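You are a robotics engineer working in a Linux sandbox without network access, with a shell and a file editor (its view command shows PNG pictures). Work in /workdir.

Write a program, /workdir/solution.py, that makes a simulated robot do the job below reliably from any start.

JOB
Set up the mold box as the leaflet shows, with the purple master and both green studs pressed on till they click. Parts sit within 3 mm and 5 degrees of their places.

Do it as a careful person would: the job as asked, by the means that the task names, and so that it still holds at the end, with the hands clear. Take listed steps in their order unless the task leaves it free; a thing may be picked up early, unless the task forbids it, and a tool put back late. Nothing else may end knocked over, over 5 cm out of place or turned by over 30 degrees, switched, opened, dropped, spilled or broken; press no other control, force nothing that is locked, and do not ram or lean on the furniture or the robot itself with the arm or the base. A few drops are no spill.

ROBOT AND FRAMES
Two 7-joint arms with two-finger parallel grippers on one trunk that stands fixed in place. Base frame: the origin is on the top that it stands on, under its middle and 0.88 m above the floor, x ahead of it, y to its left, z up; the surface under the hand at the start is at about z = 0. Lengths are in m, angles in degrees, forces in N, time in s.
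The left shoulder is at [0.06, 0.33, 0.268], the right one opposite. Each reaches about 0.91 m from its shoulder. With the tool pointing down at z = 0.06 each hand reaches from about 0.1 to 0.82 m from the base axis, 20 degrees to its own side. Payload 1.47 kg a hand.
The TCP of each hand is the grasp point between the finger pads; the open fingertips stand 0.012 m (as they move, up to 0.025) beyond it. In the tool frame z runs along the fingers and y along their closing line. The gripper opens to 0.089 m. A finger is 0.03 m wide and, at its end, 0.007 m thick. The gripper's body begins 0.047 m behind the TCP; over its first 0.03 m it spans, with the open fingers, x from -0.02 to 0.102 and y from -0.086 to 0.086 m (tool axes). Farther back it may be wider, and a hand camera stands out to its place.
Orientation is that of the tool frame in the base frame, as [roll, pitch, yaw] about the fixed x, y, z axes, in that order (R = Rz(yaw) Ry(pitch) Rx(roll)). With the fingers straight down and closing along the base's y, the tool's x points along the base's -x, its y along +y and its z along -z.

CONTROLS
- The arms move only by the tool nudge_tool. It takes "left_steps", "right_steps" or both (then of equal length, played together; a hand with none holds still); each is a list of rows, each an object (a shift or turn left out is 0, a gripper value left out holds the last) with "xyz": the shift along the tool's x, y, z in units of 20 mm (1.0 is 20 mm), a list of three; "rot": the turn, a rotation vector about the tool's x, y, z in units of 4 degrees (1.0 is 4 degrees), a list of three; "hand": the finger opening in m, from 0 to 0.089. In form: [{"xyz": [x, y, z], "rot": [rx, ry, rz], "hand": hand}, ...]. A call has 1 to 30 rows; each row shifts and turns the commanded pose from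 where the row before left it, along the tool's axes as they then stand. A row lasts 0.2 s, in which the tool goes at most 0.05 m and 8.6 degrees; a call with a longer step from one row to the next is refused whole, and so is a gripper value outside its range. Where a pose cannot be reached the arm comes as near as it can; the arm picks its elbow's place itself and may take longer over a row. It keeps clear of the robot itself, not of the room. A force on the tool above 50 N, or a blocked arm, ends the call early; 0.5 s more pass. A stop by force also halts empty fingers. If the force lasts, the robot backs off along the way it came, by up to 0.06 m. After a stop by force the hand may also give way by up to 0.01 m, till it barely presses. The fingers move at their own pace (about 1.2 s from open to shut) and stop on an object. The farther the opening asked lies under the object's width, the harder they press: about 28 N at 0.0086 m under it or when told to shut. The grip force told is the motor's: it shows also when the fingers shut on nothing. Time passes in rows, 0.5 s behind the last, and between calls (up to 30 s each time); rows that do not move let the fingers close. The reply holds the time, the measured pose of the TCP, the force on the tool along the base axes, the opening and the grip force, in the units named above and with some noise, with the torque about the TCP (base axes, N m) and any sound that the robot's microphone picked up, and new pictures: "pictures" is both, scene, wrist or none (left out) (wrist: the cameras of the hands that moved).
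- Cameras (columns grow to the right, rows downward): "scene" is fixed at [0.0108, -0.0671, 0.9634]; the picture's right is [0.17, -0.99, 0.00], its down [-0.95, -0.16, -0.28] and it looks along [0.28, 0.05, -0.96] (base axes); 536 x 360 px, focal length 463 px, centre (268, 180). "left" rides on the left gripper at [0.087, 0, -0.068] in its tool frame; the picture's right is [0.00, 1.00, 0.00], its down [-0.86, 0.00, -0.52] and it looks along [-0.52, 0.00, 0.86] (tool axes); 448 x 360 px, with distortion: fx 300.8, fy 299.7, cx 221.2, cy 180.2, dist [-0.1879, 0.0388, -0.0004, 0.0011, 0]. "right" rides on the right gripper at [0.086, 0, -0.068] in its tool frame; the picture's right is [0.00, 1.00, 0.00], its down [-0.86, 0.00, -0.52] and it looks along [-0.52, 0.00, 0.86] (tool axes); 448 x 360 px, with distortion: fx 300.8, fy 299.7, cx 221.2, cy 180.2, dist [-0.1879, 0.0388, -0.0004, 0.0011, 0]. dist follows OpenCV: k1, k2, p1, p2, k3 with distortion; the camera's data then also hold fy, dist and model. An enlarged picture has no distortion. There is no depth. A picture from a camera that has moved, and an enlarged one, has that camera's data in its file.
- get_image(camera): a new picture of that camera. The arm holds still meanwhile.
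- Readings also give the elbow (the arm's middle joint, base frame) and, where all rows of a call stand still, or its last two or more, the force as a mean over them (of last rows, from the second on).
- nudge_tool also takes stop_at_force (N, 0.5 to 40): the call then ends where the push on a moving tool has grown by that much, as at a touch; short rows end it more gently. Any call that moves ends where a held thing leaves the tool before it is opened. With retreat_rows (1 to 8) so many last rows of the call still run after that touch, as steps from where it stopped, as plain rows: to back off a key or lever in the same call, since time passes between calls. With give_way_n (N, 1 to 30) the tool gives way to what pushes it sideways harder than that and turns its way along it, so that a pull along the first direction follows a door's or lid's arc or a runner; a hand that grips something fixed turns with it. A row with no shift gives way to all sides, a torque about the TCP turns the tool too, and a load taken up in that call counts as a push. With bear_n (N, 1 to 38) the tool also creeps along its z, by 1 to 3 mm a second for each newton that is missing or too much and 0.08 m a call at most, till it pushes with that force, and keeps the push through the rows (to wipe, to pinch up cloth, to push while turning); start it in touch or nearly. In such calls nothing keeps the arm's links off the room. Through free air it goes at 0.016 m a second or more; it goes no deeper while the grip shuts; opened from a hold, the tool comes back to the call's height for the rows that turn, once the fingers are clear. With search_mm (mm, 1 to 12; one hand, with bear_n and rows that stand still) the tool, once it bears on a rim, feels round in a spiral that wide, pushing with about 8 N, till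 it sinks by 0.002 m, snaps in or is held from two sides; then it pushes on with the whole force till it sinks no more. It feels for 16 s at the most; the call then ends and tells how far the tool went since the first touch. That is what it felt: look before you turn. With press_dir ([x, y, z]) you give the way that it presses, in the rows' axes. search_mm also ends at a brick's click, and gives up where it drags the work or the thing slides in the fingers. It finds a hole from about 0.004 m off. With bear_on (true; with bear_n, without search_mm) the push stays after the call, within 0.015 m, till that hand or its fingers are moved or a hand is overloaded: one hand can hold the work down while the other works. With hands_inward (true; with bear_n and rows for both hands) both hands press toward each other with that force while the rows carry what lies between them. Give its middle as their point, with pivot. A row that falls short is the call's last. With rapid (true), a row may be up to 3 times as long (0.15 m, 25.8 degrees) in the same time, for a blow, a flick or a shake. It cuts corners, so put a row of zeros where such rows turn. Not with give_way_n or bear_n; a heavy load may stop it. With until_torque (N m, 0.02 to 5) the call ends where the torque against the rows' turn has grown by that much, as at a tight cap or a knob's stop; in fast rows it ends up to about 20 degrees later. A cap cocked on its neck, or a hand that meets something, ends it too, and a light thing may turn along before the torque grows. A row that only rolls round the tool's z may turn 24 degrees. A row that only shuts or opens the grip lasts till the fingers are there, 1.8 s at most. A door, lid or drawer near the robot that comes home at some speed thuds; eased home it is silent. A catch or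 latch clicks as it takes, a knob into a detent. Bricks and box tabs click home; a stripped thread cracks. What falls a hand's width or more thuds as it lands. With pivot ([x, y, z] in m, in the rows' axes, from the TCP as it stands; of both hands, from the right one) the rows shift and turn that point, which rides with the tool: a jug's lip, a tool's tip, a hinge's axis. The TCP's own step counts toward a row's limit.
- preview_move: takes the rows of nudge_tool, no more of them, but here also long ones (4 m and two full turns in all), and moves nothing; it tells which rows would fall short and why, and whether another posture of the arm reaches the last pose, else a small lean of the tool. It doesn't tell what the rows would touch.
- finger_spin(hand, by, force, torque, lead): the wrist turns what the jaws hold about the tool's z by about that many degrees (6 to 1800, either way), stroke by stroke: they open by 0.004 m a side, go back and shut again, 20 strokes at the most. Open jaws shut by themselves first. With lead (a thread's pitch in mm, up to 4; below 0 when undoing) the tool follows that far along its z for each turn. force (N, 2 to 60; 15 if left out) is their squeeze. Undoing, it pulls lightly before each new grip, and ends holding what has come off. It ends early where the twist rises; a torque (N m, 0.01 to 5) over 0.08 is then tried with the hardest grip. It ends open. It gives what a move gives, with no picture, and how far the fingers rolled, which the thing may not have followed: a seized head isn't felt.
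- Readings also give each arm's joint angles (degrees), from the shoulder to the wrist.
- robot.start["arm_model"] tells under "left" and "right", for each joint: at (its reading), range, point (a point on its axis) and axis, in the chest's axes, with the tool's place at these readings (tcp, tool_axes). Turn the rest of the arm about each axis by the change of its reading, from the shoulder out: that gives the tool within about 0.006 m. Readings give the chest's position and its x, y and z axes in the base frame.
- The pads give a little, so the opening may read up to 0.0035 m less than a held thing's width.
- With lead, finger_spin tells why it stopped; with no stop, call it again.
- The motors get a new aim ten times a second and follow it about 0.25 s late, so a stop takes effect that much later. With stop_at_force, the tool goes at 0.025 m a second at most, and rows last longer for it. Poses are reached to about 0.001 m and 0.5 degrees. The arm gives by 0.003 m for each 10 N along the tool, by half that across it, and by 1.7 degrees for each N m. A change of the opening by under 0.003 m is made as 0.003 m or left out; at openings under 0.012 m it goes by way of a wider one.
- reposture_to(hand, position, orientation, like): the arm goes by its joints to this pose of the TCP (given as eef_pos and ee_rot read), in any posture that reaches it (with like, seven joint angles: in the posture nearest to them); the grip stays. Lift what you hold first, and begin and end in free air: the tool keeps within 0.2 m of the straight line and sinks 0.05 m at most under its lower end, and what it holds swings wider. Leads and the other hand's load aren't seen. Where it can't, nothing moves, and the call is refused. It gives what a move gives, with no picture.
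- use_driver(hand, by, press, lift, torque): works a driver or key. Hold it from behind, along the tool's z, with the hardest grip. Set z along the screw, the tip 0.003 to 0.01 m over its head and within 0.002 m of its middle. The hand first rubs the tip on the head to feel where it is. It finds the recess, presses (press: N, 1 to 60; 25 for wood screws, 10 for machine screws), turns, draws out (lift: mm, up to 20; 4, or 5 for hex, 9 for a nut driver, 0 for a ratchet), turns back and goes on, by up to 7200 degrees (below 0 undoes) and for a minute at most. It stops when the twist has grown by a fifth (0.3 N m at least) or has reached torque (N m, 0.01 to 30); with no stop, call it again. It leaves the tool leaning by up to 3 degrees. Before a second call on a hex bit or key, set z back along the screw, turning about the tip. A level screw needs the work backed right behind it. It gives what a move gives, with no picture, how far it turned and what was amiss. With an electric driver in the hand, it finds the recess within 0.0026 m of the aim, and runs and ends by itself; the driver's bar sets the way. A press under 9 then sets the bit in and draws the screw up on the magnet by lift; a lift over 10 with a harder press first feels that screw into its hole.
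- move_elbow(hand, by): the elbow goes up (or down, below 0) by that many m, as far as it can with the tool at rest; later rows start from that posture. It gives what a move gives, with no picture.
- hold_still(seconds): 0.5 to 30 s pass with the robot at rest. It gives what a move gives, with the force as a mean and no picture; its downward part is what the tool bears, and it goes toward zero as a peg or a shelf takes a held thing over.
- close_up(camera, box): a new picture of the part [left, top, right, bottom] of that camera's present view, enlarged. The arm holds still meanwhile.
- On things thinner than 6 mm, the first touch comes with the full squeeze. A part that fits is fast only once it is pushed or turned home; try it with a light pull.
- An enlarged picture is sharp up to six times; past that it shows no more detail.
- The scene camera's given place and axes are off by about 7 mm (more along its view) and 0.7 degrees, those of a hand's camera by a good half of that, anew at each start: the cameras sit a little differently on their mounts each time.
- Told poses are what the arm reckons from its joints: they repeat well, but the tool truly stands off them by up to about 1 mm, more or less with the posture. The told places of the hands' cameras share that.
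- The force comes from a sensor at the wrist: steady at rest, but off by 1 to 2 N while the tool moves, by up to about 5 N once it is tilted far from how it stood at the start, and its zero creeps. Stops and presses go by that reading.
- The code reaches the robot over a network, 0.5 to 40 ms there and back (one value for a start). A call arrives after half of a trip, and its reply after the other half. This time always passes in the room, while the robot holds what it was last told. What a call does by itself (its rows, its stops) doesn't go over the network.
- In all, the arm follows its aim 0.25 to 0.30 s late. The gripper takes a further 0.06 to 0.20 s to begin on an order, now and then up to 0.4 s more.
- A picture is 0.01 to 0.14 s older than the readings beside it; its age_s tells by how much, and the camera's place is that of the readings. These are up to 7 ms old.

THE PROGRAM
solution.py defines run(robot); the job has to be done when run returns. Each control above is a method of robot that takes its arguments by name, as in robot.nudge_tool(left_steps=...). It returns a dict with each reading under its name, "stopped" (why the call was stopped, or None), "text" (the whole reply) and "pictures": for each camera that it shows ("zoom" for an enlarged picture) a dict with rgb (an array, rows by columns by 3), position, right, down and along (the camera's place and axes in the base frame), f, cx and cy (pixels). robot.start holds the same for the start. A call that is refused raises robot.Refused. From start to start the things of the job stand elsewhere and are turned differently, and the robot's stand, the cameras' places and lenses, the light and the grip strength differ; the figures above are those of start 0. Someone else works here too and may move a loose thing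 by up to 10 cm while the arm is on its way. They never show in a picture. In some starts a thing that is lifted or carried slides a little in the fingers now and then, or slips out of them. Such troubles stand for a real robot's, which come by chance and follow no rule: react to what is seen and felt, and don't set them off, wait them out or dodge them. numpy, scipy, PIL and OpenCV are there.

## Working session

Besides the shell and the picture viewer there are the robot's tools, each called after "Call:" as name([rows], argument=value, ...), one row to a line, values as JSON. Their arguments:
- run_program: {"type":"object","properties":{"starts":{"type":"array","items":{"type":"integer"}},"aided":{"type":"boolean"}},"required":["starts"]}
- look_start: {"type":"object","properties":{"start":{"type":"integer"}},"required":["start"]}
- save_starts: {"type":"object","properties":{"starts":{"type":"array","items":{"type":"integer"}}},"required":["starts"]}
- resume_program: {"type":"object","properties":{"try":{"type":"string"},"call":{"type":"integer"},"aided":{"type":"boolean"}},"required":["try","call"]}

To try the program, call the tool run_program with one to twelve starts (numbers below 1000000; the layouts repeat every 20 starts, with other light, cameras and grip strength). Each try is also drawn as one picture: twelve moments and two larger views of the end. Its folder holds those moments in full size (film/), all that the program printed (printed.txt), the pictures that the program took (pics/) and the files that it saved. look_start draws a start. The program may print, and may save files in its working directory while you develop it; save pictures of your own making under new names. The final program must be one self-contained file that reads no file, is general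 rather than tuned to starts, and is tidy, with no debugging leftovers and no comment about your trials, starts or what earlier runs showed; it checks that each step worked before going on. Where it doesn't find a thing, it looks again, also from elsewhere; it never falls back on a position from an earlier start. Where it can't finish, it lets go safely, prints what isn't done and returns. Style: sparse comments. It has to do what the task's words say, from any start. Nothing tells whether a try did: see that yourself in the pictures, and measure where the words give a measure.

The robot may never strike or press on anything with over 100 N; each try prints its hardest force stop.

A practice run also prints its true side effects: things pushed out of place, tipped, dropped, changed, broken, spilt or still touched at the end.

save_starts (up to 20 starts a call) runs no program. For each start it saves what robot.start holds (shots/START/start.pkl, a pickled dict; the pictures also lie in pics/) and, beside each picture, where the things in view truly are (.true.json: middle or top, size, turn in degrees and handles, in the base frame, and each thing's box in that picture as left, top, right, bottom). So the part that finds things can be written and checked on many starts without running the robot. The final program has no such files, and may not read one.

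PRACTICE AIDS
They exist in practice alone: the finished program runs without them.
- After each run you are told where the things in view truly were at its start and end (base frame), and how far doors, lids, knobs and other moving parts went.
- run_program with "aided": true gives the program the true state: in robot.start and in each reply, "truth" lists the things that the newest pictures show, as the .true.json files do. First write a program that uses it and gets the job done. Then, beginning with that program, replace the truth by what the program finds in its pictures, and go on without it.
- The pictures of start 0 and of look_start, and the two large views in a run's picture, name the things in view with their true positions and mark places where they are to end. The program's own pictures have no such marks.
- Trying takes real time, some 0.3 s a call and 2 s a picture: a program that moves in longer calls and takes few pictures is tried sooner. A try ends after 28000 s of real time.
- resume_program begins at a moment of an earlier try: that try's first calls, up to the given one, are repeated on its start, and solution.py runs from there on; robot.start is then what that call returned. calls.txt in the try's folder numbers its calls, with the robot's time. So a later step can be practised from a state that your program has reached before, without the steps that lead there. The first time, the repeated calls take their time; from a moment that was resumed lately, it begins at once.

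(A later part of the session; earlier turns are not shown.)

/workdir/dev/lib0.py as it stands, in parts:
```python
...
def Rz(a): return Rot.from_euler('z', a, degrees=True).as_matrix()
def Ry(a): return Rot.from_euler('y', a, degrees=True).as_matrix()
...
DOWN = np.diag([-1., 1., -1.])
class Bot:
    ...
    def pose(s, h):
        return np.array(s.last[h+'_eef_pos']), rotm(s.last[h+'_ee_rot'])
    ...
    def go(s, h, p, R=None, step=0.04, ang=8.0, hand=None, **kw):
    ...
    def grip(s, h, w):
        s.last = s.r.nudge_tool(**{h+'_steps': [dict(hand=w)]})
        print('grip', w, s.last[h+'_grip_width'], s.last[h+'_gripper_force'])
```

View /workdir/v/a.png

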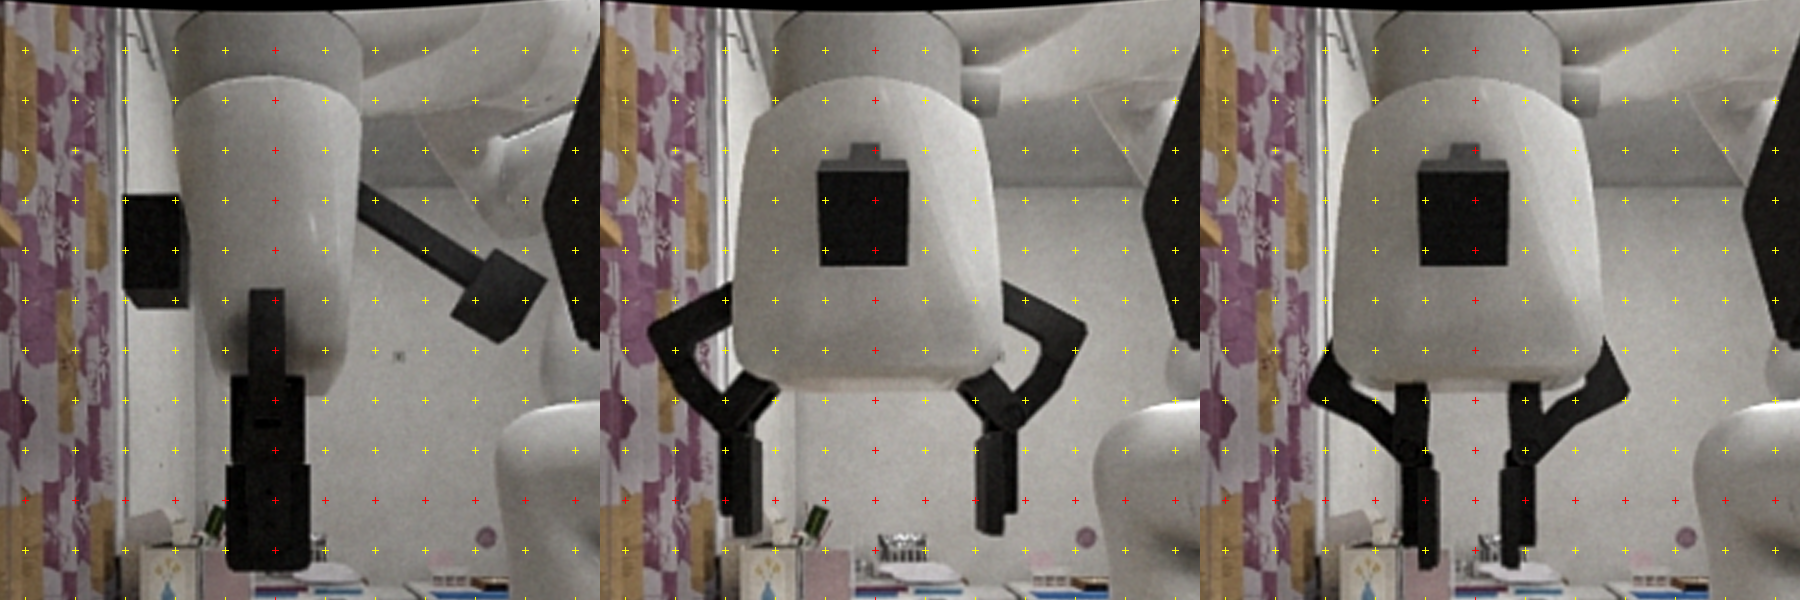

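View /workdir/v/b.png

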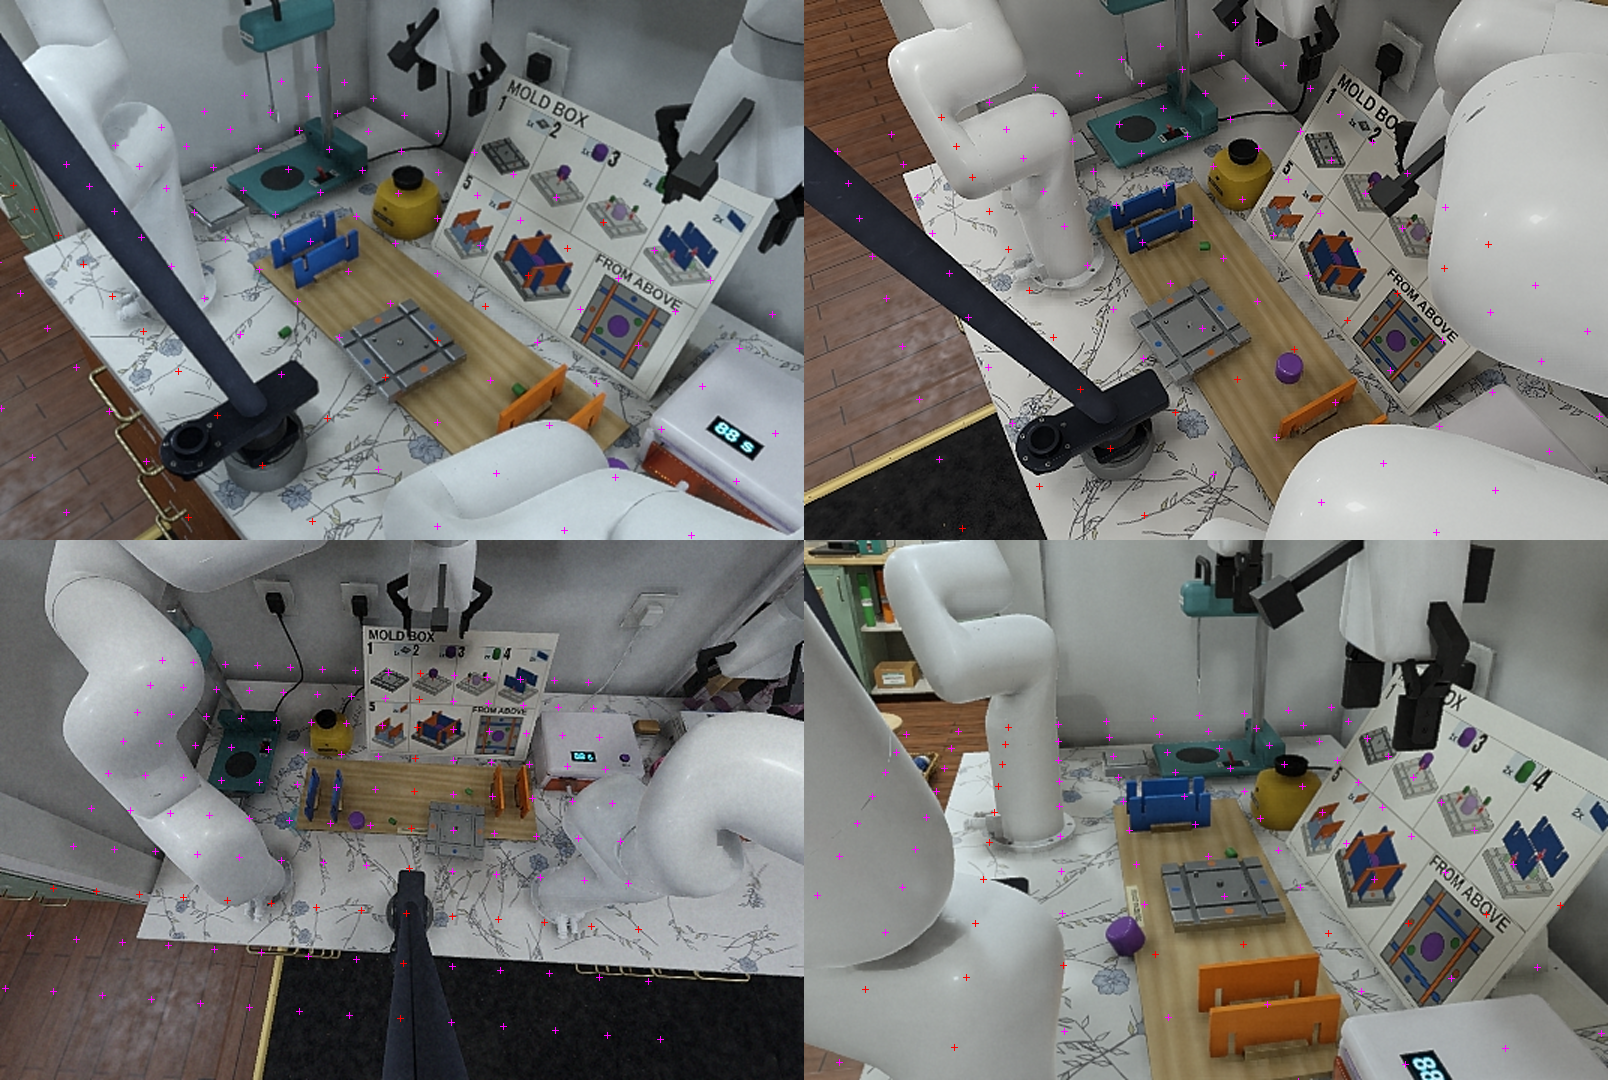

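```bash
cd /workdir; cat > dev/kin0.py <<'EOF'
def spin(axis, ang):
    x, y, z = np.moveaxis(axis, -1, 0); o = np.zeros_like(x)
    K = np.stack([o, -z, y, z, o, -x, -y, x, o], -1).reshape(axis.shape[:-1] + (3, 3))
    s, c = np.sin(ang)[..., None, None], np.cos(ang)[..., None, None]
    return np.eye(3) + s * K + (1 - c) * (K @ K)
class Chain:
    def __init__(s, m, chest):
        s.at = np.radians(m['at']); s.lo, s.hi = np.radians(m['range']).T
        s.pt = np.array(m['point']) + chest; s.ax = np.array(m['axis']); s.ax /= np.linalg.norm(s.ax, axis=1)[:, None]
        s.tcp = np.array(m['tcp']) + chest; u, _, v = np.linalg.svd(np.array(m['tool_axes']).T); s.R = u @ v
    def fk(s, q):
        q = np.atleast_2d(q); n = len(q)
        R = np.tile(np.eye(3), (n, 1, 1)); t = np.zeros((n, 3)); P = np.empty((n, 7, 3)); A = np.empty((n, 7, 3))
        for i in range(7):
            P[:, i] = R @ s.pt[i] + t; A[:, i] = R @ s.ax[i]
            R = R @ spin(s.ax[i][None], q[:, i] - s.at[i]); t = P[:, i] - R @ s.pt[i]
        return P, A, R @ s.tcp + t, R @ s.R
    def ik(s, q, p, R, n=30):
        q = np.array(np.atleast_2d(q))
        for _ in range(n):
            P, A, t, Rt = s.fk(q)
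            e = np.hstack([p - t, 0.2 * Rot.from_matrix(R @ Rt.transpose(0, 2, 1)).as_rotvec()])
            J = np.concatenate([np.cross(A, t[:, None] - P), 0.2 * A], 2)
            d = (J @ np.linalg.solve(J.transpose(0, 2, 1) @ J + 1e-4 * np.eye(6), e[..., None]))[..., 0]
            q += d / np.maximum(1, np.abs(d).max(1, keepdims=True) / 0.5)
        q = (q + np.pi) % (2 * np.pi) - np.pi; q[:, 3] = (q[:, 3] + 1) % (2*np.pi) - 1
        ok = (np.linalg.norm(e, axis=1) < 5e-4) & (q > s.lo).all(1) & (q < s.hi).all(1)
        return q, ok
def tool(yaw, th=0): return Rz(yaw) @ Ry(-th) @ DOWN
EOF
cat dev/lib0.py dev/kin0.py > dev/t2.py; cat >> dev/t2.py <<'EOF'
import time
np.set_printoptions(precision=3,suppress=True,linewidth=150)
d=pickle.load(open('shots/0/start.pkl','rb'))
rng=np.random.default_rng(0)
for h in ('right','left'):
  c=Chain(d['arm_model'][h],np.array([0,0,0.268]))
  for base in ([0.288,0.028],[0.19,-0.1]):
    for yaw in range(-120,121,30):
        R=tool(yaw,75); p=np.array([*base,0.065])-R[:,2]*0.02
        t=time.time(); q,ok=c.ik(rng.uniform(c.lo,c.hi,(200,7)),p,R); q=q[ok]
        if len(q)==0: print(h,base,yaw,'none'); continue
        P,A,_,_=c.fk(q); m=np.degrees(np.minimum(q-c.lo,c.hi-q).min(1))
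        sc=P[:,3,2]+P[:,4,2]+np.minimum(m,20)*0.01; k=np.argmax(sc)
        print(h,base,yaw,len(q),np.degrees(q[k]).round(),'elb',P[k,3],'wr',P[k,4],'%.2fs'%(time.time()-t))
EOF
python3 dev/t2.py
```

```text
right [0.288, 0.028] -120 none
right [0.288, 0.028] -90 88 [ 73.  72.  -2.  48. -23. 131. -22.] elb [ 0.151 -0.049  0.308] wr [0.259 0.268 0.202] 0.03s
right [0.288, 0.028] -60 75 [ 76.  54.   7.  84. -43. 112. -23.] elb [ 0.116 -0.069  0.399] wr [0.142 0.22  0.201] 0.03s
right [0.288, 0.028] -30 79 [ 87.  38.   3. 114. -58.  91. -24.] elb [ 0.069 -0.109  0.467] wr [0.065 0.121 0.201] 0.03s
right [0.288, 0.028] 0 77 [ 93.  24.  -1. 140. -84.  76. -16.] elb [ 0.052 -0.161  0.513] wr [0.049 0.007 0.205] 0.03s
right [0.288, 0.028] 30 84 [  87.   14.   -3.  160. -124.   71.   -5.] elb [ 0.069 -0.209  0.54 ] wr [ 0.085 -0.097  0.207] 0.03s
right [0.288, 0.028] 60 57 [ 154.  -31. -117.  168.  163.   67.  -28.] elb [ 0.236 -0.364  0.506] wr [ 0.199 -0.198  0.199] 0.03s
right [0.288, 0.028] 90 89 [ 30.  15.  -2. 157. 117.  72.   7.] elb [ 0.171 -0.266  0.537] wr [ 0.279 -0.21   0.207] 0.03s
right [0.288, 0.028] 120 101 [ 25.  27.  -2. 136.  79.  79.  18.] elb [ 0.222 -0.256  0.507] wr [ 0.387 -0.191  0.204] 0.03s
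right [0.19, -0.1] -120 73 [ 61.  44.  -1. 101.   1. 110.  -1.] elb [ 0.176 -0.119  0.442] wr [0.308 0.106 0.208] 0.03s
right [0.19, -0.1] -90 66 [ 74.  41.   2. 106. -15. 107.  -7.] elb [ 0.123 -0.106  0.453] wr [0.181 0.138 0.207] 0.03s
right [0.19, -0.1] -60 83 [ 88.  34.   3. 120. -30.  98. -12.] elb [ 0.065 -0.121  0.48 ] wr [0.058 0.099 0.206] 0.04s
right [0.19, -0.1] -30 83 [103.  25.   2. 138. -44.  87. -12.] elb [ 0.021 -0.162  0.511] wr [-0.024  0.006  0.206] 0.03s
right [0.19, -0.1] 0 68 [119.  15.  -3. 158. -62.  78.  -7.] elb [ 0.001 -0.218  0.537] wr [-0.048 -0.109  0.207] 0.03s
right [0.19, -0.1] 30 64 [ -71.   -6. -165.  177.  -87.   76.    4.] elb [ 0.021 -0.257  0.554] wr [-0.019 -0.215  0.207] 0.03s
right [0.19, -0.1] 60 17 [  63.  -79.  162.  170. -150.   -8.  133.] elb [-0.089 -0.587  0.272] wr [ 0.006 -0.307  0.084] 0.03s
right [0.19, -0.1] 90 76 [  7.   6. -10. 178.  88.  76.  -4.] elb [ 0.142 -0.329  0.554] wr [ 0.195 -0.338  0.207] 0.03s
right [0.19, -0.1] 120 89 [ 12.  15.  -7. 158.  64.  79.   6.] elb [ 0.184 -0.311  0.538] wr [ 0.303 -0.31   0.207] 0.03s
left [0.288, 0.028] -120 90 [ 22.  25.  -8. 139.  73.  83.  15.] elb [0.221 0.272 0.512] wr [0.39  0.245 0.205] 0.03s
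left [0.288, 0.028] -90 93 [ 11.  14.   5. 161. 104.  73.   5.] elb [0.176 0.302 0.541] wr [0.281 0.266 0.207] 0.03s
left [0.288, 0.028] -60 89 [-11.  10.  46. 176. 157.  75.  -8.] elb [0.153 0.31  0.55 ] wr [0.178 0.24  0.207] 0.05s
left [0.288, 0.028] -30 93 [ 132.   14.  -45.  168. -124.   66.    5.] elb [0.015 0.224 0.543] wr [0.079 0.142 0.207] 0.04s
left [0.288, 0.028] 0 73 [100.  19.  -8. 150. -84.  73. -12.] elb [0.042 0.185 0.527] wr [0.05  0.043 0.206] 0.03s
left [0.288, 0.028] 30 84 [ 86.  32.   3. 126. -59.  88. -19.] elb [0.072 0.132 0.49 ] wr [ 0.069 -0.07   0.204] 0.03s
left [0.288, 0.028] 60 66 [ 80.  45.   1. 101. -39. 102. -22.] elb [0.102 0.09  0.439] wr [ 0.144 -0.165  0.202] 0.03s
left [0.288, 0.028] 90 63 [ 72.  58.  -4.  76. -21. 118. -19.] elb [0.149 0.069 0.381] wr [ 0.263 -0.211  0.203] 0.03s
left [0.288, 0.028] 120 77 [ 58.  66.  -3.  59.  -4. 130.  -5.] elb [0.217 0.087 0.338] wr [ 0.401 -0.182  0.207] 0.03s
left [0.19, -0.1] -120 91 [ 44.  22.  -2. 144.  99.  73.  14.] elb [0.175 0.22  0.519] wr [0.293 0.116 0.205] 0.03s
left [0.19, -0.1] -90 84 [ 48.  14.   8. 161. 145.  69.   2.] elb [0.134 0.236 0.54 ] wr [0.188 0.138 0.208] 0.03s
left [0.19, -0.1] -60 70 [ 119.   15.  -30.  162. -151.   67.    4.] elb [0.023 0.212 0.539] wr [0.066 0.103 0.207] 0.03s
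left [0.19, -0.1] -30 77 [ 100.   21.    3.  147. -104.   73.  -13.] elb [0.031 0.179 0.523] wr [-0.008  0.034  0.206] 0.03s
left [0.19, -0.1] 0 69 [ 97.  34.   9. 122. -73.  86. -22.] elb [0.026 0.126 0.482] wr [-0.049 -0.071  0.202] 0.04s
left [0.19, -0.1] 30 56 [ 98.  49.   3.  93. -50. 102. -28.] elb [0.02  0.077 0.42 ] wr [-0.036 -0.19   0.199] 0.03s
left [0.19, -0.1] 60 66 [ 93.  69.  -3.  55. -32. 124. -29.] elb [0.046 0.038 0.324] wr [ 0.038 -0.29   0.198] 0.03s
left [0.19, -0.1] 90 none
left [0.19, -0.1] 120 none
```

```bash
cd /workdir; cat > dev/exp_common.py <<'EOF'
def short(r, h='right'):
    return ' '.join(str(r[k]) for k in (h+'_eef_pos', h+'_force', h+'_moment', h+'_grip_width'))
def extra(r):
    return [l[:150] for l in r['text'].split('\n') if not l.startswith(('left','right','chest','clock','truth'))]
def truth(b, names=('master','stud','wall','base')):
    r = b.r.get_image(camera='scene')
    r2 = b.r.get_image(camera='right')
    seen = {(t['name'], tuple(t['centre'])): t for t in r.get('truth', []) + r2.get('truth', [])}
    print('   TRUTH', [(t['name'][-6:], t['centre'], t['yaw'], t['tilt']) for t in seen.values() if any(n in t['name'] for n in names)])
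rng = np.random.default_rng(0)
def jump(b, h, p, R):
    c = Chain(b.r.start['arm_model'][h], np.array([0,0,0.268])) if not hasattr(b,'ch') else b.ch[h]
    q0 = np.radians(b.last[h+'_joint angles'])
    q, ok = c.ik(np.vstack([q0, rng.uniform(c.lo, c.hi, (300,7))]), np.array(p), R); q = q[ok]
    P, A, _, _ = c.fk(q); m = np.degrees(np.minimum(q-c.lo, c.hi-q).min(1))
    sc = P[:,3,2] + P[:,4,2] + np.minimum(m, 20)*0.01 - 0.05*np.linalg.norm(q-q0, axis=1); q1 = q[np.argmax(sc)]
    t0 = b.last['clock']
    b.last = b.r.reposture_to(hand=h, position=list(map(float,p)), orientation=list(map(float,Rot.from_matrix(R).as_euler('xyz', degrees=True))), like=list(map(float,np.degrees(q1))))
    print('jump', np.degrees(q0).round(), np.degrees(q1).round(1), b.last[h+'_joint angles'], 'err', np.round((b.pose(h)[0]-p)*1000,1), '%.1fs' % (b.last['clock']-t0), extra(b.last))
def press(b, n, dz=0.0012, stop=40):
    for i in range(n):
        R = b.pose('right')[1]
        b.last = b.r.nudge_tool(right_steps=[dict(xyz=list(map(float, R.T@[0,0,-dz]/0.02)))])
        print('  ', short(b.last), extra(b.last))
        if abs(b.last['right_force'][2]) > stop: break
EOF
cat dev/lib0.py dev/kin0.py dev/exp_common.py > solution.py; cat >> solution.py <<'EOF'
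def run(robot):
    b = Bot(robot); h = 'right'
    b.last = robot.reposture_to(hand='left', position=[0.25,0.33,0.55], orientation=[180,0,180], like=[0,-30,0,110,0,110,-170])
    print(b.last['left_joint angles'], b.last['left_elbow'])
    b.go(h, [0.30,-0.2,0.28], DOWN)
    B = np.array([0.2879,0.028]); a = np.radians(-1.9); u = np.array([np.cos(a),np.sin(a)]); v = np.array([-u[1],u[0]])
    R = tool(-90)
    jump(b, h, [0.179,-0.002,0.12], R)
    b.go(h, [0.179,-0.002,0.08], R, hand=0.06); b.grip(h, 0.06); truth(b, ['master'])
    b.go(h, [0.179,-0.002,0.043], R, step=0.005); b.grip(h, 0.0)
    b.go(h, [0.179,-0.002,0.10], R); truth(b, ['master'])
    b.go(h, [*B,0.10], R); b.go(h, [*B,0.0705], R, step=0.005); truth(b, ['master'])
    press(b, 22); truth(b, ['master','base'])
    b.go(h, b.pose(h)[0]+[0,0,0.001]); b.grip(h, 0.06); b.go(h, [*B,0.12], R); truth(b, ['master','base'])
    R = tool(-3); S = np.array([0.21,0.152]) + 0.005*R[:2,0]
    jump(b, h, [*S,0.12], R); b.grip(h, 0.035); truth(b, ['stud'])
    b.go(h, [*S,0.06], R); robot.close_up(camera=h, box=[168,130,280,220]); b.go(h, [*S,0.0352], R, step=0.005); b.grip(h, 0.0)
    b.go(h, [*S,0.16], R); truth(b, ['stud']); robot.close_up(camera=h, box=[168,190,280,280])
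    R = tool(90, 75); off = R @ [-0.005,0,0.0192]
    jump(b, h, np.array([*B,0.14])-off, R); truth(b, ['stud'])
    b.go(h, np.array([*B,0.075])-off, R, step=0.01)
    b.last = robot.nudge_tool(right_steps=[dict(xyz=list(map(float, R.T@[0,0,-0.001]/0.02)))]*16, stop_at_force=2); print(short(b.last), extra(b.last))
    truth(b, ['stud'])
    b.grip(h, 0.03); truth(b, ['stud'])
    b.go(h, b.pose(h)[0]+[0,0,0.08], R); truth(b, ['stud'])
    d = (u - v)/np.sqrt(2); Pn = B + 0.025*(u-v); yaw = np.degrees(np.arctan2(d[1], d[0])); R = tool(yaw)
    off = R @ [0.005,0,0]
    jump(b, h, np.array([*B,0.16])-off, R); truth(b, ['stud'])
    b.go(h, np.array([*B,0.11])-off, R); robot.close_up(camera=h, box=[168,130,280,220])
    b.go(h, np.array([*B,0.054+0.004+0.025])-off, R, step=0.005); b.grip(h, 0.0)
    b.go(h, np.array([*B,0.095])-off, R); truth(b, ['stud']); robot.close_up(camera=h, box=[168,190,280,280])
    b.go(h, np.array([*Pn,0.095])-off, R); b.go(h, np.array([*Pn,0.066])-off, R, step=0.004); truth(b, ['stud'])
    press(b, 22); truth(b, ['stud','base'])
    b.go(h, b.pose(h)[0]+[0,0,0.001]); b.grip(h, 0.022); b.go(h, b.pose(h)[0]+[0,0,0.08]); truth(b)
EOF
```

```text
(no output)
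```

Call:
run_program(starts=[0], aided=true)

```text
start 0: the program ran to its end; ended at 90 s after 114 calls; force stops 1, the hardest at 50 N; side effects: none; picture: runs/006_start0/film.png
truly, at the start (base frame, m): grooved base middle [0.288, 0.028, 0.022], turned -92.0 degrees; blue wall middle [0.261, 0.284, 0.036], turned -2.0 degrees; orange wall middle [0.281, -0.166, 0.036], turned -2.0 degrees; blue wall middle [0.259, 0.224, 0.036], turned -2.0 degrees; orange wall middle [0.279, -0.226, 0.036], turned -2.0 degrees; paperweight master middle [0.179, -0.002, 0.023], turned -149.0 degrees; locating stud middle [0.21, 0.152, 0.016], turned 177.0 degrees; locating stud middle [0.341, -0.079, 0.016], turned -3.0 degrees; paint shaker rubber cup middle [0.453, 0.23, 0.082], slid to -0.0 (shut 0.0, open 0.004); paint shaker plug middle [0.673, 0.15, 0.24], turned -90.0 degrees; paint shaker middle [0.453, 0.23, 0.035], turned -90.0 degrees; paint shaker cord middle [0.627, 0.167, 0.062]; mold box leaflet middle [0.495, -0.06, 0.133], turned -90.0 degrees; resin stirrer head middle [0.396, 0.45, 0.299], slid to 0.0 (shut 0.0, open 0.11); ultraviolet lamp middle [0.418, -0.42, 0.048], turned -90.0 degrees; resin stirrer paddle middle [0.348, 0.45, 0.184], turned to 0.0 degrees (shut 0.0, open 360.0)
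truly, at the end (base frame, m): grooved base middle [0.289, 0.03, 0.022], turned -91.0 degrees; blue wall middle [0.261, 0.285, 0.036], turned -2.0 degrees; orange wall middle [0.281, -0.166, 0.036], turned -2.0 degrees; blue wall middle [0.259, 0.225, 0.036], turned -2.0 degrees; orange wall middle [0.28, -0.226, 0.036], turned -2.0 degrees; paperweight master middle [0.289, 0.03, 0.041], turned -148.0 degrees; locating stud middle [0.314, 0.004, 0.043], turned -68.0 degrees; locating stud middle [0.341, -0.08, 0.016], turned -94.0 degrees; mold making board middle [0.273, 0.029, 0.01], turned -92.0 degrees; mold box leaflet middle [0.495, -0.06, 0.133], turned -90.0 degrees; paint shaker rubber cup middle [0.453, 0.23, 0.082], slid to -0.0 (shut 0.0, open 0.004); paint shaker middle [0.453, 0.23, 0.035], turned -90.0 degrees; resin stirrer head middle [0.396, 0.45, 0.299], slid to 0.0 (shut 0.0, open 0.11); paint shaker cord middle [0.627, 0.167, 0.062]; resin stirrer paddle middle [0.348, 0.45, 0.184], turned to 0.0 degrees (shut 0.0, open 360.0); paint shaker plug middle [0.673, 0.15, 0.24], turned -90.0 degrees
truly, parts that move: paint shaker rubber cup slides from 0 (shut) to 4 (open) mm: -0 at the start, -0 to -0 on the way, -0 at the end; resin stirrer head slides from 0 (shut) to 110 (open) mm: 0 at the start, 0 to 0 on the way, 0 at the end; resin stirrer paddle turns from 0 (shut) to 360 (open) degrees: 0 at the start, 0 to 0 on the way, 0 at the end; ultraviolet lamp start button slides from 0 (shut) to 3 (open) mm: -0 at the start, -0 to -0 on the way, -0 at the end; ultraviolet lamp tray slides from 0 (shut) to 130 (open) mm: 0 at the start, 0 to 0 on the way, 0 at the end; resin bench first stack first drawer slides from 0 (shut) to 380 (open) mm: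 0 at the start, 0 to 0 on the way, 0 at the end; resin stirrer power switch turns from 0 (shut) to 40 (open) degrees: -0 at the start, -0 to -0 on the way, -0 at the end
, 0.04] 0.0137 ['stops so far: 1, the hardest at 50 N']
   [0.3159, -0.0025, 0.0614] [-4.6, -6.6, 16.8] [-0.04, 0.22, 0.06] 0.0137 ['stops so far: 1, the hardest at 50 N']
   [0.316, -0.0024, 0.0614] [-5.8, -7.3, 19.0] [-0.09, 0.2, 0.07] 0.0137 ['stops so far: 1, the hardest at 50 N']
   [0.3161, -0.0023, 0.0614] [-6.3, -8.4, 21.4] [-0.08, 0.25, 0.09] 0.0137 ['stops so far: 1, the hardest at 50 N']
   [0.3161, -0.0022, 0.0614] [-5.2, -8.5, 22.9] [-0.13, 0.24, 0.08] 0.0137 ['stops so far: 1, the hardest at 50 N']
   [0.3163, -0.0019, 0.0615] [-5.7, -9.5, 25.2] [-0.11, 0.26, 0.08] 0.0137 ['stops so far: 1, the hardest at 50 N']
   [0.3164, -0.0019, 0.0614] [-7.2, -9.4, 29.4] [-0.1, 0.35, 0.09] 0.0137 ['stops so far: 1, the hardest at 50 N']
   [0.317, -0.0015, 0.0591] [-5.5, -7.6, 24.5] [-0.03, 0.27, 0.06] 0.014 ['stops so far: 1, the hardest at 50 N']
   [0.3171, -0.0012, 0.0585] [-5.1, -8.3, 26.8] [-0.1, 0.27, 0.07] 0.014 ['stops so far: 1, the hardest at 50 N']
   [0.3172, -0.0011, 0.0584] [-5.4, -8.7, 27.7] [-0.09, 0.28, 0.07] 0.014 ['stops so far: 1, the hardest at 50 N']
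   [0.3172, -0.0008, 0.0573] [-5.8, -8.6, 27.2] [-0.06, 0.23, 0.07] 0.014 ['stops so far: 1, the hardest at 50 N']
   [0.3173, -0.0007, 0.0566] [-6.4, -7.6, 28.5] [-0.08, 0.29, 0.06] 0.014 ['stops so far: 1, the hardest at 50 N']
   [0.3173, -0.0005, 0.0531] [-5.1, -5.6, 23.3] [-0.03, 0.2, 0.05] 0.0137 ['stops so far: 1, the hardest at 50 N']
   [0.3173, -0.0005, 0.0529] [-5.4, -6.2, 25.0] [0.0, 0.16, 0.05] 0.0137 ['stops so far: 1, the hardest at 50 N']
   [0.3175, -0.0003, 0.0529] [-6.6, -8.0, 29.7] [-0.03, 0.24, 0.07] 0.0137 ['stops so far: 1, the hardest at 50 N']
   TRUTH [('d base', [0.289, 0.03, 0.022], -92.0, 0), ('g stud', [0.313, 0.004, 0.043], -69.0, 158), ('g stud', [0.341, -0.08, 0.016], -94.0, 90)]
go right [ 3.175e-01 -3.000e-04  5.390e-02] err [ 0.   0.1 -1. ] ang 0.0 F [-6.1, -7.2, 27.5] w 0.0137 None [50.1, 8.5, 1.9, 139.8, -0.4, 31.4, -81.0]
grip 0.022 0.0224 0.1
go right [ 0.3176 -0.0006  0.1328] err [ -2.4  -1.8 -12.8] ang 0.4 F [0.0, 0.1, -0.3] w 0.0224 None [49.6, -1.1, 2.7, 137.6, -0.4, 43.4, -80.8]
   TRUTH [('d base', [0.289, 0.03, 0.022], -91.0, 0), ('e wall', [0.261, 0.285, 0.036], -2.0, 0), ('e wall', [0.281, -0.166, 0.036], -2.0, 0), ('e wall', [0.259, 0.225, 0.036], -2.0, 0), ('e wall', [0.28, -0.226, 0.036], -2.0, 0), ('master', [0.289, 0.03, 0.041], -148.0, 0), ('g stud', [0.314, 0.004, 0.043], -68.0, 157), ('g stud', [0.341, -0.08, 0.016], -94.0, 90)]
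```

```bash
cd /workdir; cat $(ls -d runs/0* | tail -1)/printed.txt | sed 's/ None \[.*//' | cut -c1-260
```

```text
[19.1, -35.6, -7.5, 90.2, -5.0, 124.9, -169.8] [-0.0591, 0.3781, 0.5369]
go right [ 0.3  -0.2   0.28] err [-0.7 -0.7  0.2] ang 0.1 F [0.2, 0.2, -0.1] w 0.0888
jump [  72.  -50.  -30.  142.  -23.   84. -126.] [ 74.8 -13.4  -4.8 150.6  -1.6  42.9 -18.7] [70.6, -13.4, -0.5, 150.5, -0.4, 42.9, -19.5] err [-0.4 -0.2 -0.1] 3.0s []
go right [ 0.179 -0.002  0.08 ] err [0.2 0.  0. ] ang 0.3 F [0.3, 0.2, -0.1] w 0.0599
grip 0.06 0.0599 0.1
   TRUTH [('master', [0.179, -0.002, 0.023], -149.0, 0)]
go right [ 0.179 -0.002  0.043] err [0.5 0.4 0.6] ang 0.2 F [0.1, 0.0, 0.5] w 0.0599
grip 0.0 0.0375 28.0
go right [ 0.179 -0.002  0.1  ] err [-0.5 -0.2  0.1] ang 0.1 F [0.3, -0.3, -0.5] w 0.0375
   TRUTH [('master', [0.179, -0.003, 0.08], -149.0, 0), ('master', [0.179, -0.003, 0.079], -149.0, 0)]
go right [0.2879 0.028  0.1   ] err [ 0.7  0.5 -0.9] ang 0.1 F [0.1, 0.0, -0.4] w 0.0375
go right [0.2879 0.028  0.0705] err [-0.9 -0.6 -0.3] ang 0.1 F [0.2, 0.2, -0.3] w 0.0375
   TRUTH [('master', [0.287, 0.027, 0.05], -149.0, 0)]
   [0.2871, 0.0279, 0.0692] [0.2, 0.2, -0.3] [-0.03, 0.02, 0.0] 0.0375 []
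   [0.2875, 0.0283, 0.0686] [0.7, 0.6, 0.3] [0.01, 0.03, 0.01] 0.0375 []
   [0.2877, 0.0285, 0.0683] [0.5, 1.0, 1.7] [0.0, -0.02, 0.01] 0.0375 []
   [0.2881, 0.0287, 0.0666] [1.1, 2.4, 0.4] [0.13, -0.06, -0.01] 0.0375 []
   [0.2879, 0.0284, 0.065] [1.4, 2.5, 0.8] [0.07, -0.07, 0.01] 0.0375 []
   [0.2881, 0.0285, 0.0638] [1.6, 2.4, 0.7] [0.1, -0.06, 0.01] 0.0375 []
   [0.2879, 0.0285, 0.0629] [1.4, 2.4, 1.3] [0.09, -0.08, 0.01] 0.0375 []
   [0.2878, 0.0286, 0.0629] [0.8, -0.3, 4.7] [0.01, -0.05, 0.01] 0.0375 []
   [0.288, 0.0287, 0.0628] [-1.1, -0.3, 6.9] [0.05, 0.01, 0.01] 0.0375 []
   [0.2881, 0.0287, 0.0628] [-0.2, -0.2, 8.4] [-0.04, -0.03, 0.01] 0.0375 []
   [0.2881, 0.029, 0.0628] [-0.3, -1.8, 10.8] [-0.01, -0.02, 0.01] 0.0375 []
   [0.2881, 0.029, 0.0628] [-1.2, -3.1, 13.4] [-0.04, -0.02, 0.01] 0.0375 []
   [0.288, 0.029, 0.0624] [-2.4, -4.8, 18.1] [-0.13, 0.02, 0.01] 0.0375 []
   [0.288, 0.029, 0.0624] [-2.8, -5.9, 20.6] [-0.15, 0.06, 0.01] 0.0375 []
   [0.288, 0.0291, 0.0623] [-3.4, -7.0, 22.8] [-0.16, 0.08, 0.0] 0.0375 []
   [0.2881, 0.0292, 0.0623] [-4.1, -7.8, 25.1] [-0.2, 0.08, 0.01] 0.0375 []
   [0.2881, 0.0294, 0.0622] [-4.7, -8.8, 27.5] [-0.24, 0.11, 0.01] 0.0375 []
   [0.2885, 0.0293, 0.0614] [-5.1, -9.3, 27.7] [-0.22, 0.08, 0.01] 0.0375 ['heard: snap']
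   [0.2886, 0.0294, 0.0614] [-5.6, -9.6, 29.8] [-0.28, 0.08, 0.0] 0.0375 []
   [0.2886, 0.0296, 0.061] [-5.7, -10.1, 31.1] [-0.25, 0.15, -0.02] 0.0375 []
   [0.2886, 0.0299, 0.0602] [-6.4, -9.0, 32.8] [-0.22, 0.14, -0.04] 0.0375 []
   [0.2885, 0.0303, 0.0592] [-6.6, -8.7, 33.5] [-0.27, 0.16, -0.03] 0.0375 []
   TRUTH [('d base', [0.288, 0.029, 0.022], -92.0, 0), ('master', [0.288, 0.029, 0.041], -148.0, 0)]
go right [0.2885 0.0303 0.0602] err [ 0.   0.1 -1. ] ang 0.0 F [-6.1, -8.6, 31.5] w 0.0375
grip 0.06 0.0605 0.0
go right [0.2879 0.028  0.12  ] err [ -0.8  -2.7 -13.7] ang 0.3 F [-0.4, 0.2, -0.2] w 0.0605
   TRUTH [('d base', [0.288, 0.029, 0.022], -92.0, 0), ('master', [0.288, 0.029, 0.041], -148.0, 0)]
jump [ 66.   2.  -9. 137.   0.  41. -32.] [  69.    14.1    4.5  118.2   -1.5   47.8 -102.7] [67.3, 14.1, 6.3, 118.2, -2.4, 47.8, -101.9] err [-0.  -0.1 -0.3] 2.2s []
grip 0.035 0.0353 0.2
   TRUTH [('g stud', [0.341, -0.08, 0.016], -94.0, 90), ('g stud', [0.21, 0.151, 0.016], -93.0, 90)]
go right [0.205  0.1523 0.06  ] err [-0.2  0.4  0.6] ang 0.2 F [-0.2, 0.3, 0.0] w 0.0353
go right [0.205  0.1523 0.0352] err [-0.5 -0.6 -0.3] ang 0.2 F [0.1, 0.0, 0.0] w 0.0353
grip 0.0 0.0137 27.0
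go right [0.205  0.1523 0.16  ] err [-0.5 -1.1  0.6] ang 0.1 F [-0.1, 0.1, -0.4] w 0.0137
   TRUTH [('g stud', [0.21, 0.151, 0.142], -98.0, 91), ('g stud', [0.341, -0.08, 0.016], -94.0, 90), ('g stud', [0.21, 0.152, 0.142], -98.0, 91)]
jump [  64.   10.    9.  116.   -2.   54. -102.] [ 47.5  -3.2 -17.1 161.6 113.2  64.4  20. ] [44.7, -3.5, -14.1, 161.7, 113.4, 64.0, 20.1] err [0.1 0.1 0.4] 5.2s []
   TRUTH [('g stud', [0.288, 0.028, 0.141], -80.0, 165), ('g stud', [0.341, -0.08, 0.016], -94.0, 90)]
go right [0.2879 0.0082 0.0751] err [ 1.3  2.  15.1] ang 0.6 F [-1.5, 5.7, 4.9] w 0.0137 stopped in row 7 (right hand): the force on the tool passed its limit at 50 N (the readings are from after the stop); the commanded pose is now the measured one [47.9, 10.
[0.2891, 0.0102, 0.0904] [-1.6, 3.5, 2.5] [-0.47, -0.06, -0.23] 0.0137 ['stops so far: 1, the hardest at 50 N', "stopped in row 1 (right hand): the force on the tool changed by as much as was asked; the commanded pose now lies on the row's line, as far along a
   TRUTH [('g stud', [0.289, 0.03, 0.091], -80.0, 165), ('g stud', [0.341, -0.081, 0.016], -94.0, 90)]
grip 0.03 0.03 0.0
   TRUTH [('g stud', [0.29, 0.031, 0.064], -75.0, 158), ('g stud', [0.341, -0.081, 0.016], -94.0, 90)]
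go right [0.2891 0.0102 0.1703] err [-0.1 -0.4  0.3] ang 0.3 F [-1.4, 3.6, 2.3] w 0.03
   TRUTH [('g stud', [0.29, 0.031, 0.064], -75.0, 158), ('g stud', [0.341, -0.081, 0.016], -94.0, 90)]
jump [ 48. -11. -16. 162. 111.  59.  26.] [ 61.8  -3.8  -4.9 133.1  -0.4  50.7 -75.9] [54.2, -3.8, 2.7, 133.0, 0.1, 50.9, -76.3] err [-0.5  0.4  0.5] 3.1s ['stops so far: 1, the hardest at 50 N']
   TRUTH [('g stud', [0.29, 0.031, 0.064], -75.0, 158), ('g stud', [0.341, -0.081, 0.016], -94.0, 90)]
go right [0.2913 0.0243 0.11  ] err [ 1.  -0.6 -0.4] ang 0.2 F [0.1, 0.2, 0.4] w 0.03
go right [0.2913 0.0243 0.083 ] err [-0.5  0.5 -0.6] ang 0.3 F [0.2, 0.1, 0.0] w 0.03
grip 0.0 0.0137 27.9
go right [0.2913 0.0243 0.095 ] err [ 0.8 -0.3  0.3] ang 0.2 F [-0.3, -0.2, 0.1] w 0.0137
   TRUTH [('g stud', [0.287, 0.029, 0.077], -80.0, 155), ('g stud', [0.341, -0.081, 0.016], -94.0, 90)]
go right [ 0.3155 -0.0015  0.095 ] err [-0.4  1.3  0.4] ang 0.3 F [-0.2, 0.1, -0.5] w 0.0137
go right [ 0.3155 -0.0015  0.066 ] err [-0.4 -0.9 -0.4] ang 0.2 F [0.1, 0.0, 0.2] w 0.0137
   TRUTH [('g stud', [0.311, 0.003, 0.047], -80.0, 155), ('g stud', [0.341, -0.081, 0.016], -94.0, 90)]
   [0.3157, -0.0028, 0.0645] [-0.2, 0.1, 0.2] [-0.02, -0.03, 0.0] 0.0137 ['stops so far: 1, the hardest at 50 N']
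   [0.3158, -0.0026, 0.0633] [-0.2, 0.1, -0.2] [-0.02, -0.03, 0.0] 0.0137 ['stops so far: 1, the hardest at 50 N']
   [0.3157, -0.0026, 0.0622] [0.1, 0.0, 0.0] [-0.01, 0.01, 0.0] 0.0137 ['stops so far: 1, the hardest at 50 N']
   [0.3156, -0.0027, 0.0614] [-0.6, -0.8, 2.7] [0.0, 0.02, 0.01] 0.0137 ['stops so far: 1, the hardest at 50 N']
   [0.3156, -0.0027, 0.0614] [-1.2, -1.8, 4.9] [-0.01, 0.05, 0.02] 0.0137 ['stops so far: 1, the hardest at 50 N']
   [0.3157, -0.0027, 0.0614] [-1.9, -2.7, 7.3] [-0.02, 0.08, 0.02] 0.0137 ['stops so far: 1, the hardest at 50 N']
   [0.3157, -0.0026, 0.0614] [-2.7, -3.4, 9.6] [-0.05, 0.1, 0.04] 0.0137 ['stops so far: 1, the hardest at 50 N']
   [0.3158, -0.0026, 0.0614] [-3.3, -4.4, 11.9] [-0.06, 0.15, 0.04] 0.0137 ['stops so far: 1, the hardest at 50 N']
   [0.3159, -0.0025, 0.0614] [-4.6, -6.6, 16.8] [-0.04, 0.22, 0.06] 0.0137 ['stops so far: 1, the hardest at 50 N']
   [0.316, -0.0024, 0.0614] [-5.8, -7.3, 19.0] [-0.09, 0.2, 0.07] 0.0137 ['stops so far: 1, the hardest at 50 N']
   [0.3161, -0.0023, 0.0614] [-6.3, -8.4, 21.4] [-0.08, 0.25, 0.09] 0.0137 ['stops so far: 1, the hardest at 50 N']
   [0.3161, -0.0022, 0.0614] [-5.2, -8.5, 22.9] [-0.13, 0.24, 0.08] 0.0137 ['stops so far: 1, the hardest at 50 N']
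   [0.3163, -0.0019, 0.0615] [-5.7, -9.5, 25.2] [-0.11, 0.26, 0.08] 0.0137 ['stops so far: 1, the hardest at 50 N']
   [0.3164, -0.0019, 0.0614] [-7.2, -9.4, 29.4] [-0.1, 0.35, 0.09] 0.0137 ['stops so far: 1, the hardest at 50 N']
   [0.317, -0.0015, 0.0591] [-5.5, -7.6, 24.5] [-0.03, 0.27, 0.06] 0.014 ['stops so far: 1, the hardest at 50 N']
   [0.3171, -0.0012, 0.0585] [-5.1, -8.3, 26.8] [-0.1, 0.27, 0.07] 0.014 ['stops so far: 1, the hardest at 50 N']
   [0.3172, -0.0011, 0.0584] [-5.4, -8.7, 27.7] [-0.09, 0.28, 0.07] 0.014 ['stops so far: 1, the hardest at 50 N']
   [0.3172, -0.0008, 0.0573] [-5.8, -8.6, 27.2] [-0.06, 0.23, 0.07] 0.014 ['stops so far: 1, the hardest at 50 N']
   [0.3173, -0.0007, 0.0566] [-6.4, -7.6, 28.5] [-0.08, 0.29, 0.06] 0.014 ['stops so far: 1, the hardest at 50 N']
   [0.3173, -0.0005, 0.0531] [-5.1, -5.6, 23.3] [-0.03, 0.2, 0.05] 0.0137 ['stops so far: 1, the hardest at 50 N']
   [0.3173, -0.0005, 0.0529] [-5.4, -6.2, 25.0] [0.0, 0.16, 0.05] 0.0137 ['stops so far: 1, the hardest at 50 N']
   [0.3175, -0.0003, 0.0529] [-6.6, -8.0, 29.7] [-0.03, 0.24, 0.07] 0.0137 ['stops so far: 1, the hardest at 50 N']
   TRUTH [('d base', [0.289, 0.03, 0.022], -92.0, 0), ('g stud', [0.313, 0.004, 0.043], -69.0, 158), ('g stud', [0.341, -0.08, 0.016], -94.0, 90)]
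go right [ 3.175e-01 -3.000e-04  5.390e-02] err [ 0.   0.1 -1. ] ang 0.0 F [-6.1, -7.2, 27.5] w 0.0137
grip 0.022 0.0224 0.1
go right [ 0.3176 -0.0006  0.1328] err [ -2.4  -1.8 -12.8] ang 0.4 F [0.0, 0.1, -0.3] w 0.0224
   TRUTH [('d base', [0.289, 0.03, 0.022], -91.0, 0), ('e wall', [0.261, 0.285, 0.036], -2.0, 0), ('e wall', [0.281, -0.166, 0.036], -2.0, 0), ('e wall', [0.259, 0.225, 0.036], -2.0, 0), ('e wall', [0.28, -0.226, 0.036], -2.0, 0), ('master', [0.289, 0.03, 0.04
```

```bash
cd /workdir; sed -i 's/^def tool.*/def tool(head, th=0): return Rz(head+180) @ Ry(th) @ DOWN/' dev/kin0.py
cat >> dev/exp_common.py <<'EOF'
def settle(b, h, p, R):
    b.last = b.r.nudge_tool(**{h+'_steps': [dict(xyz=[0,0,-0.06])]})
    p0, R0 = b.pose(h)
    b.go(h, np.array(p)+[0,0,0.0012], R)
    b.last = b.r.nudge_tool(**{h+'_steps': [dict(xyz=[0,0,0.06])]})
def down(b, dz, f, n=20):
    R = b.pose('right')[1]
    b.last = b.r.nudge_tool(right_steps=[dict(xyz=list(map(float, R.T@[0,0,-dz/n]/0.02)))]*n, stop_at_force=f)
    print('  down', short(b.last), [e[:40] for e in extra(b.last)])
EOF
cat dev/lib0.py dev/kin0.py dev/exp_common.py > solution.py; cat >> solution.py <<'EOF'
def run(robot):
    b = Bot(robot); h = 'right'
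    b.last = robot.reposture_to(hand='left', position=[0.25,0.33,0.55], orientation=[180,0,180], like=[0,-30,0,110,0,110,-170])
    b.go(h, [0.30,-0.2,0.28], DOWN)
    B = np.array([0.2879,0.028]); a = np.radians(-1.9); u = np.array([np.cos(a),np.sin(a)]); v = np.array([-u[1],u[0]])
    R = tool(90); cmd = np.array([0.25,-0.05,0.16])
    jump(b, h, cmd, R)
    for st, n in [(1.2,1),(1.2,1),(1.2,4),(2.5,1),(2.5,4),(5,1),(5,4),(1.2,1),(-20,2),(1.2,1),(1.2,1),(20,1),(-2,1),(-2,1)]:
        b.last = robot.nudge_tool(right_steps=[dict(xyz=[0,0,st/20])]*n); cmd = cmd + [0,0,-st*n/1000]
        print(st, n, np.round((b.pose(h)[0]-cmd)*1000,1), b.last['right_ee_rot'])
    b.go(h, [0.179,-0.002,0.08], R, hand=0.06); b.grip(h, 0.06)
    b.go(h, [0.179,-0.002,0.043], R, step=0.005); b.grip(h, 0.0)
    b.go(h, [0.179,-0.002,0.10], R)
    b.go(h, [*B,0.10], R); settle(b, h, [*B,0.073], R)
    down(b, 0.02, 10); b.grip(h, 0.06); b.go(h, [*B,0.095], R); b.grip(h, 0.0); down(b, 0.03, 5); down(b, 0.025, 36); truth(b, ['master','base'])
    b.go(h, [*B,0.12], R)
    R = tool(177); S = np.array([0.21,0.1515]) + 0.005*R[:2,0]
    jump(b, h, [*S,0.12], R); b.grip(h, 0.035)
    b.go(h, [*S,0.06], R); b.go(h, [*S,0.0352], R, step=0.005); b.grip(h, 0.0)
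    b.go(h, [*S,0.16], R); truth(b, ['stud']); robot.close_up(camera=h, box=[168,190,280,280])
    R = tool(90, 75); off = R @ [-0.005,0,0.0192]
    jump(b, h, np.array([*B,0.14])-off, R); truth(b, ['stud'])
    b.go(h, np.array([*B,0.075])-off, R, step=0.01); robot.get_image(camera=h)
    down(b, 0.016, 2.5, 16)
    truth(b, ['stud'])
    b.grip(h, 0.03); truth(b, ['stud'])
    b.go(h, b.pose(h)[0]+[0,0,0.08], R)
    d = (u - v)/np.sqrt(2); Pn = B + 0.025*(u-v); R = tool(np.degrees(np.arctan2(d[1], d[0]))+180)
    off = R @ [0.005,0,0]
    jump(b, h, np.array([*B,0.16])-off, R)
    b.go(h, np.array([*B,0.11])-off, R); robot.close_up(camera=h, box=[168,130,280,220])
    t = robot.get_image(camera=h)['truth']
    S = min((np.array(k['centre']) for k in t if 'stud' in k['name']), key=lambda c: np.linalg.norm(c[:2]-B)); print(S)
    B = [np.array(k['centre'][:2]) for k in t if 'base' in k['name']][0]; Pn = B + 0.025*(u-v)
    settle(b, h, np.array([*S[:2],0.09])-off, R)
    b.go(h, np.array([*S[:2],0.055+0.004+0.025])-off, R, step=0.002); b.grip(h, 0.0)
    b.go(h, np.array([*B,0.095])-off, R); truth(b, ['stud']); robot.close_up(camera=h, box=[168,190,280,280])
    b.go(h, np.array([*Pn,0.095])-off, R); settle(b, h, np.array([*Pn,0.067])-off, R); truth(b, ['stud']); robot.close_up(camera=h, box=[168,160,280,250])
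    down(b, 0.02, 10); truth(b, ['stud','base']); down(b, 0.02, 14); truth(b, ['stud','base'])
    b.grip(h, 0.022); b.go(h, np.array([*Pn,0.085])-off); b.grip(h, 0.0); down(b, 0.03, 5); down(b, 0.025, 36); truth(b, ['stud','base'])
    b.go(h, b.pose(h)[0]+[0,0,0.08])
    t = robot.get_image(camera=h)['truth']
    B = [np.array(k['centre'][:2]) for k in t if 'base' in k['name']][0]
    for W, tgt, hd in (([0.259,0.2245], B+0.04*u, 88.1), ([0.261,0.2845], B-0.04*u, 88.1), ([0.281,-0.166], B-0.04*v, 178.1), ([0.279,-0.226], B+0.04*v, 178.1)):
        R = tool(178.1); jump(b, h, [*W,0.15], R); b.grip(h, 0.03); robot.get_image(camera=h)
        settle(b, h, [*W,0.10], R); robot.get_image(camera=h); b.go(h, [*W,0.068], R, step=0.004); b.grip(h, 0.0); robot.get_image(camera=h)
        b.go(h, [*W,0.15], R); R = tool(hd); jump(b, h, [*tgt,0.15], R); robot.get_image(camera=h)
        settle(b, h, [*tgt,0.095 if hd < 100 else 0.14], R); robot.get_image(camera=h)
        down(b, 0.07, 8, 28); b.grip(h, 0.02); b.go(h, [*tgt,0.16], R); truth(b, ['wall','base'])
    b.go(h, [0.26,0.03,0.2], tool(180, 20), pictures='wrist'); robot.close_up(camera=h, box=[112,90,336,270])
EOF
```

```text
(no output)
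```

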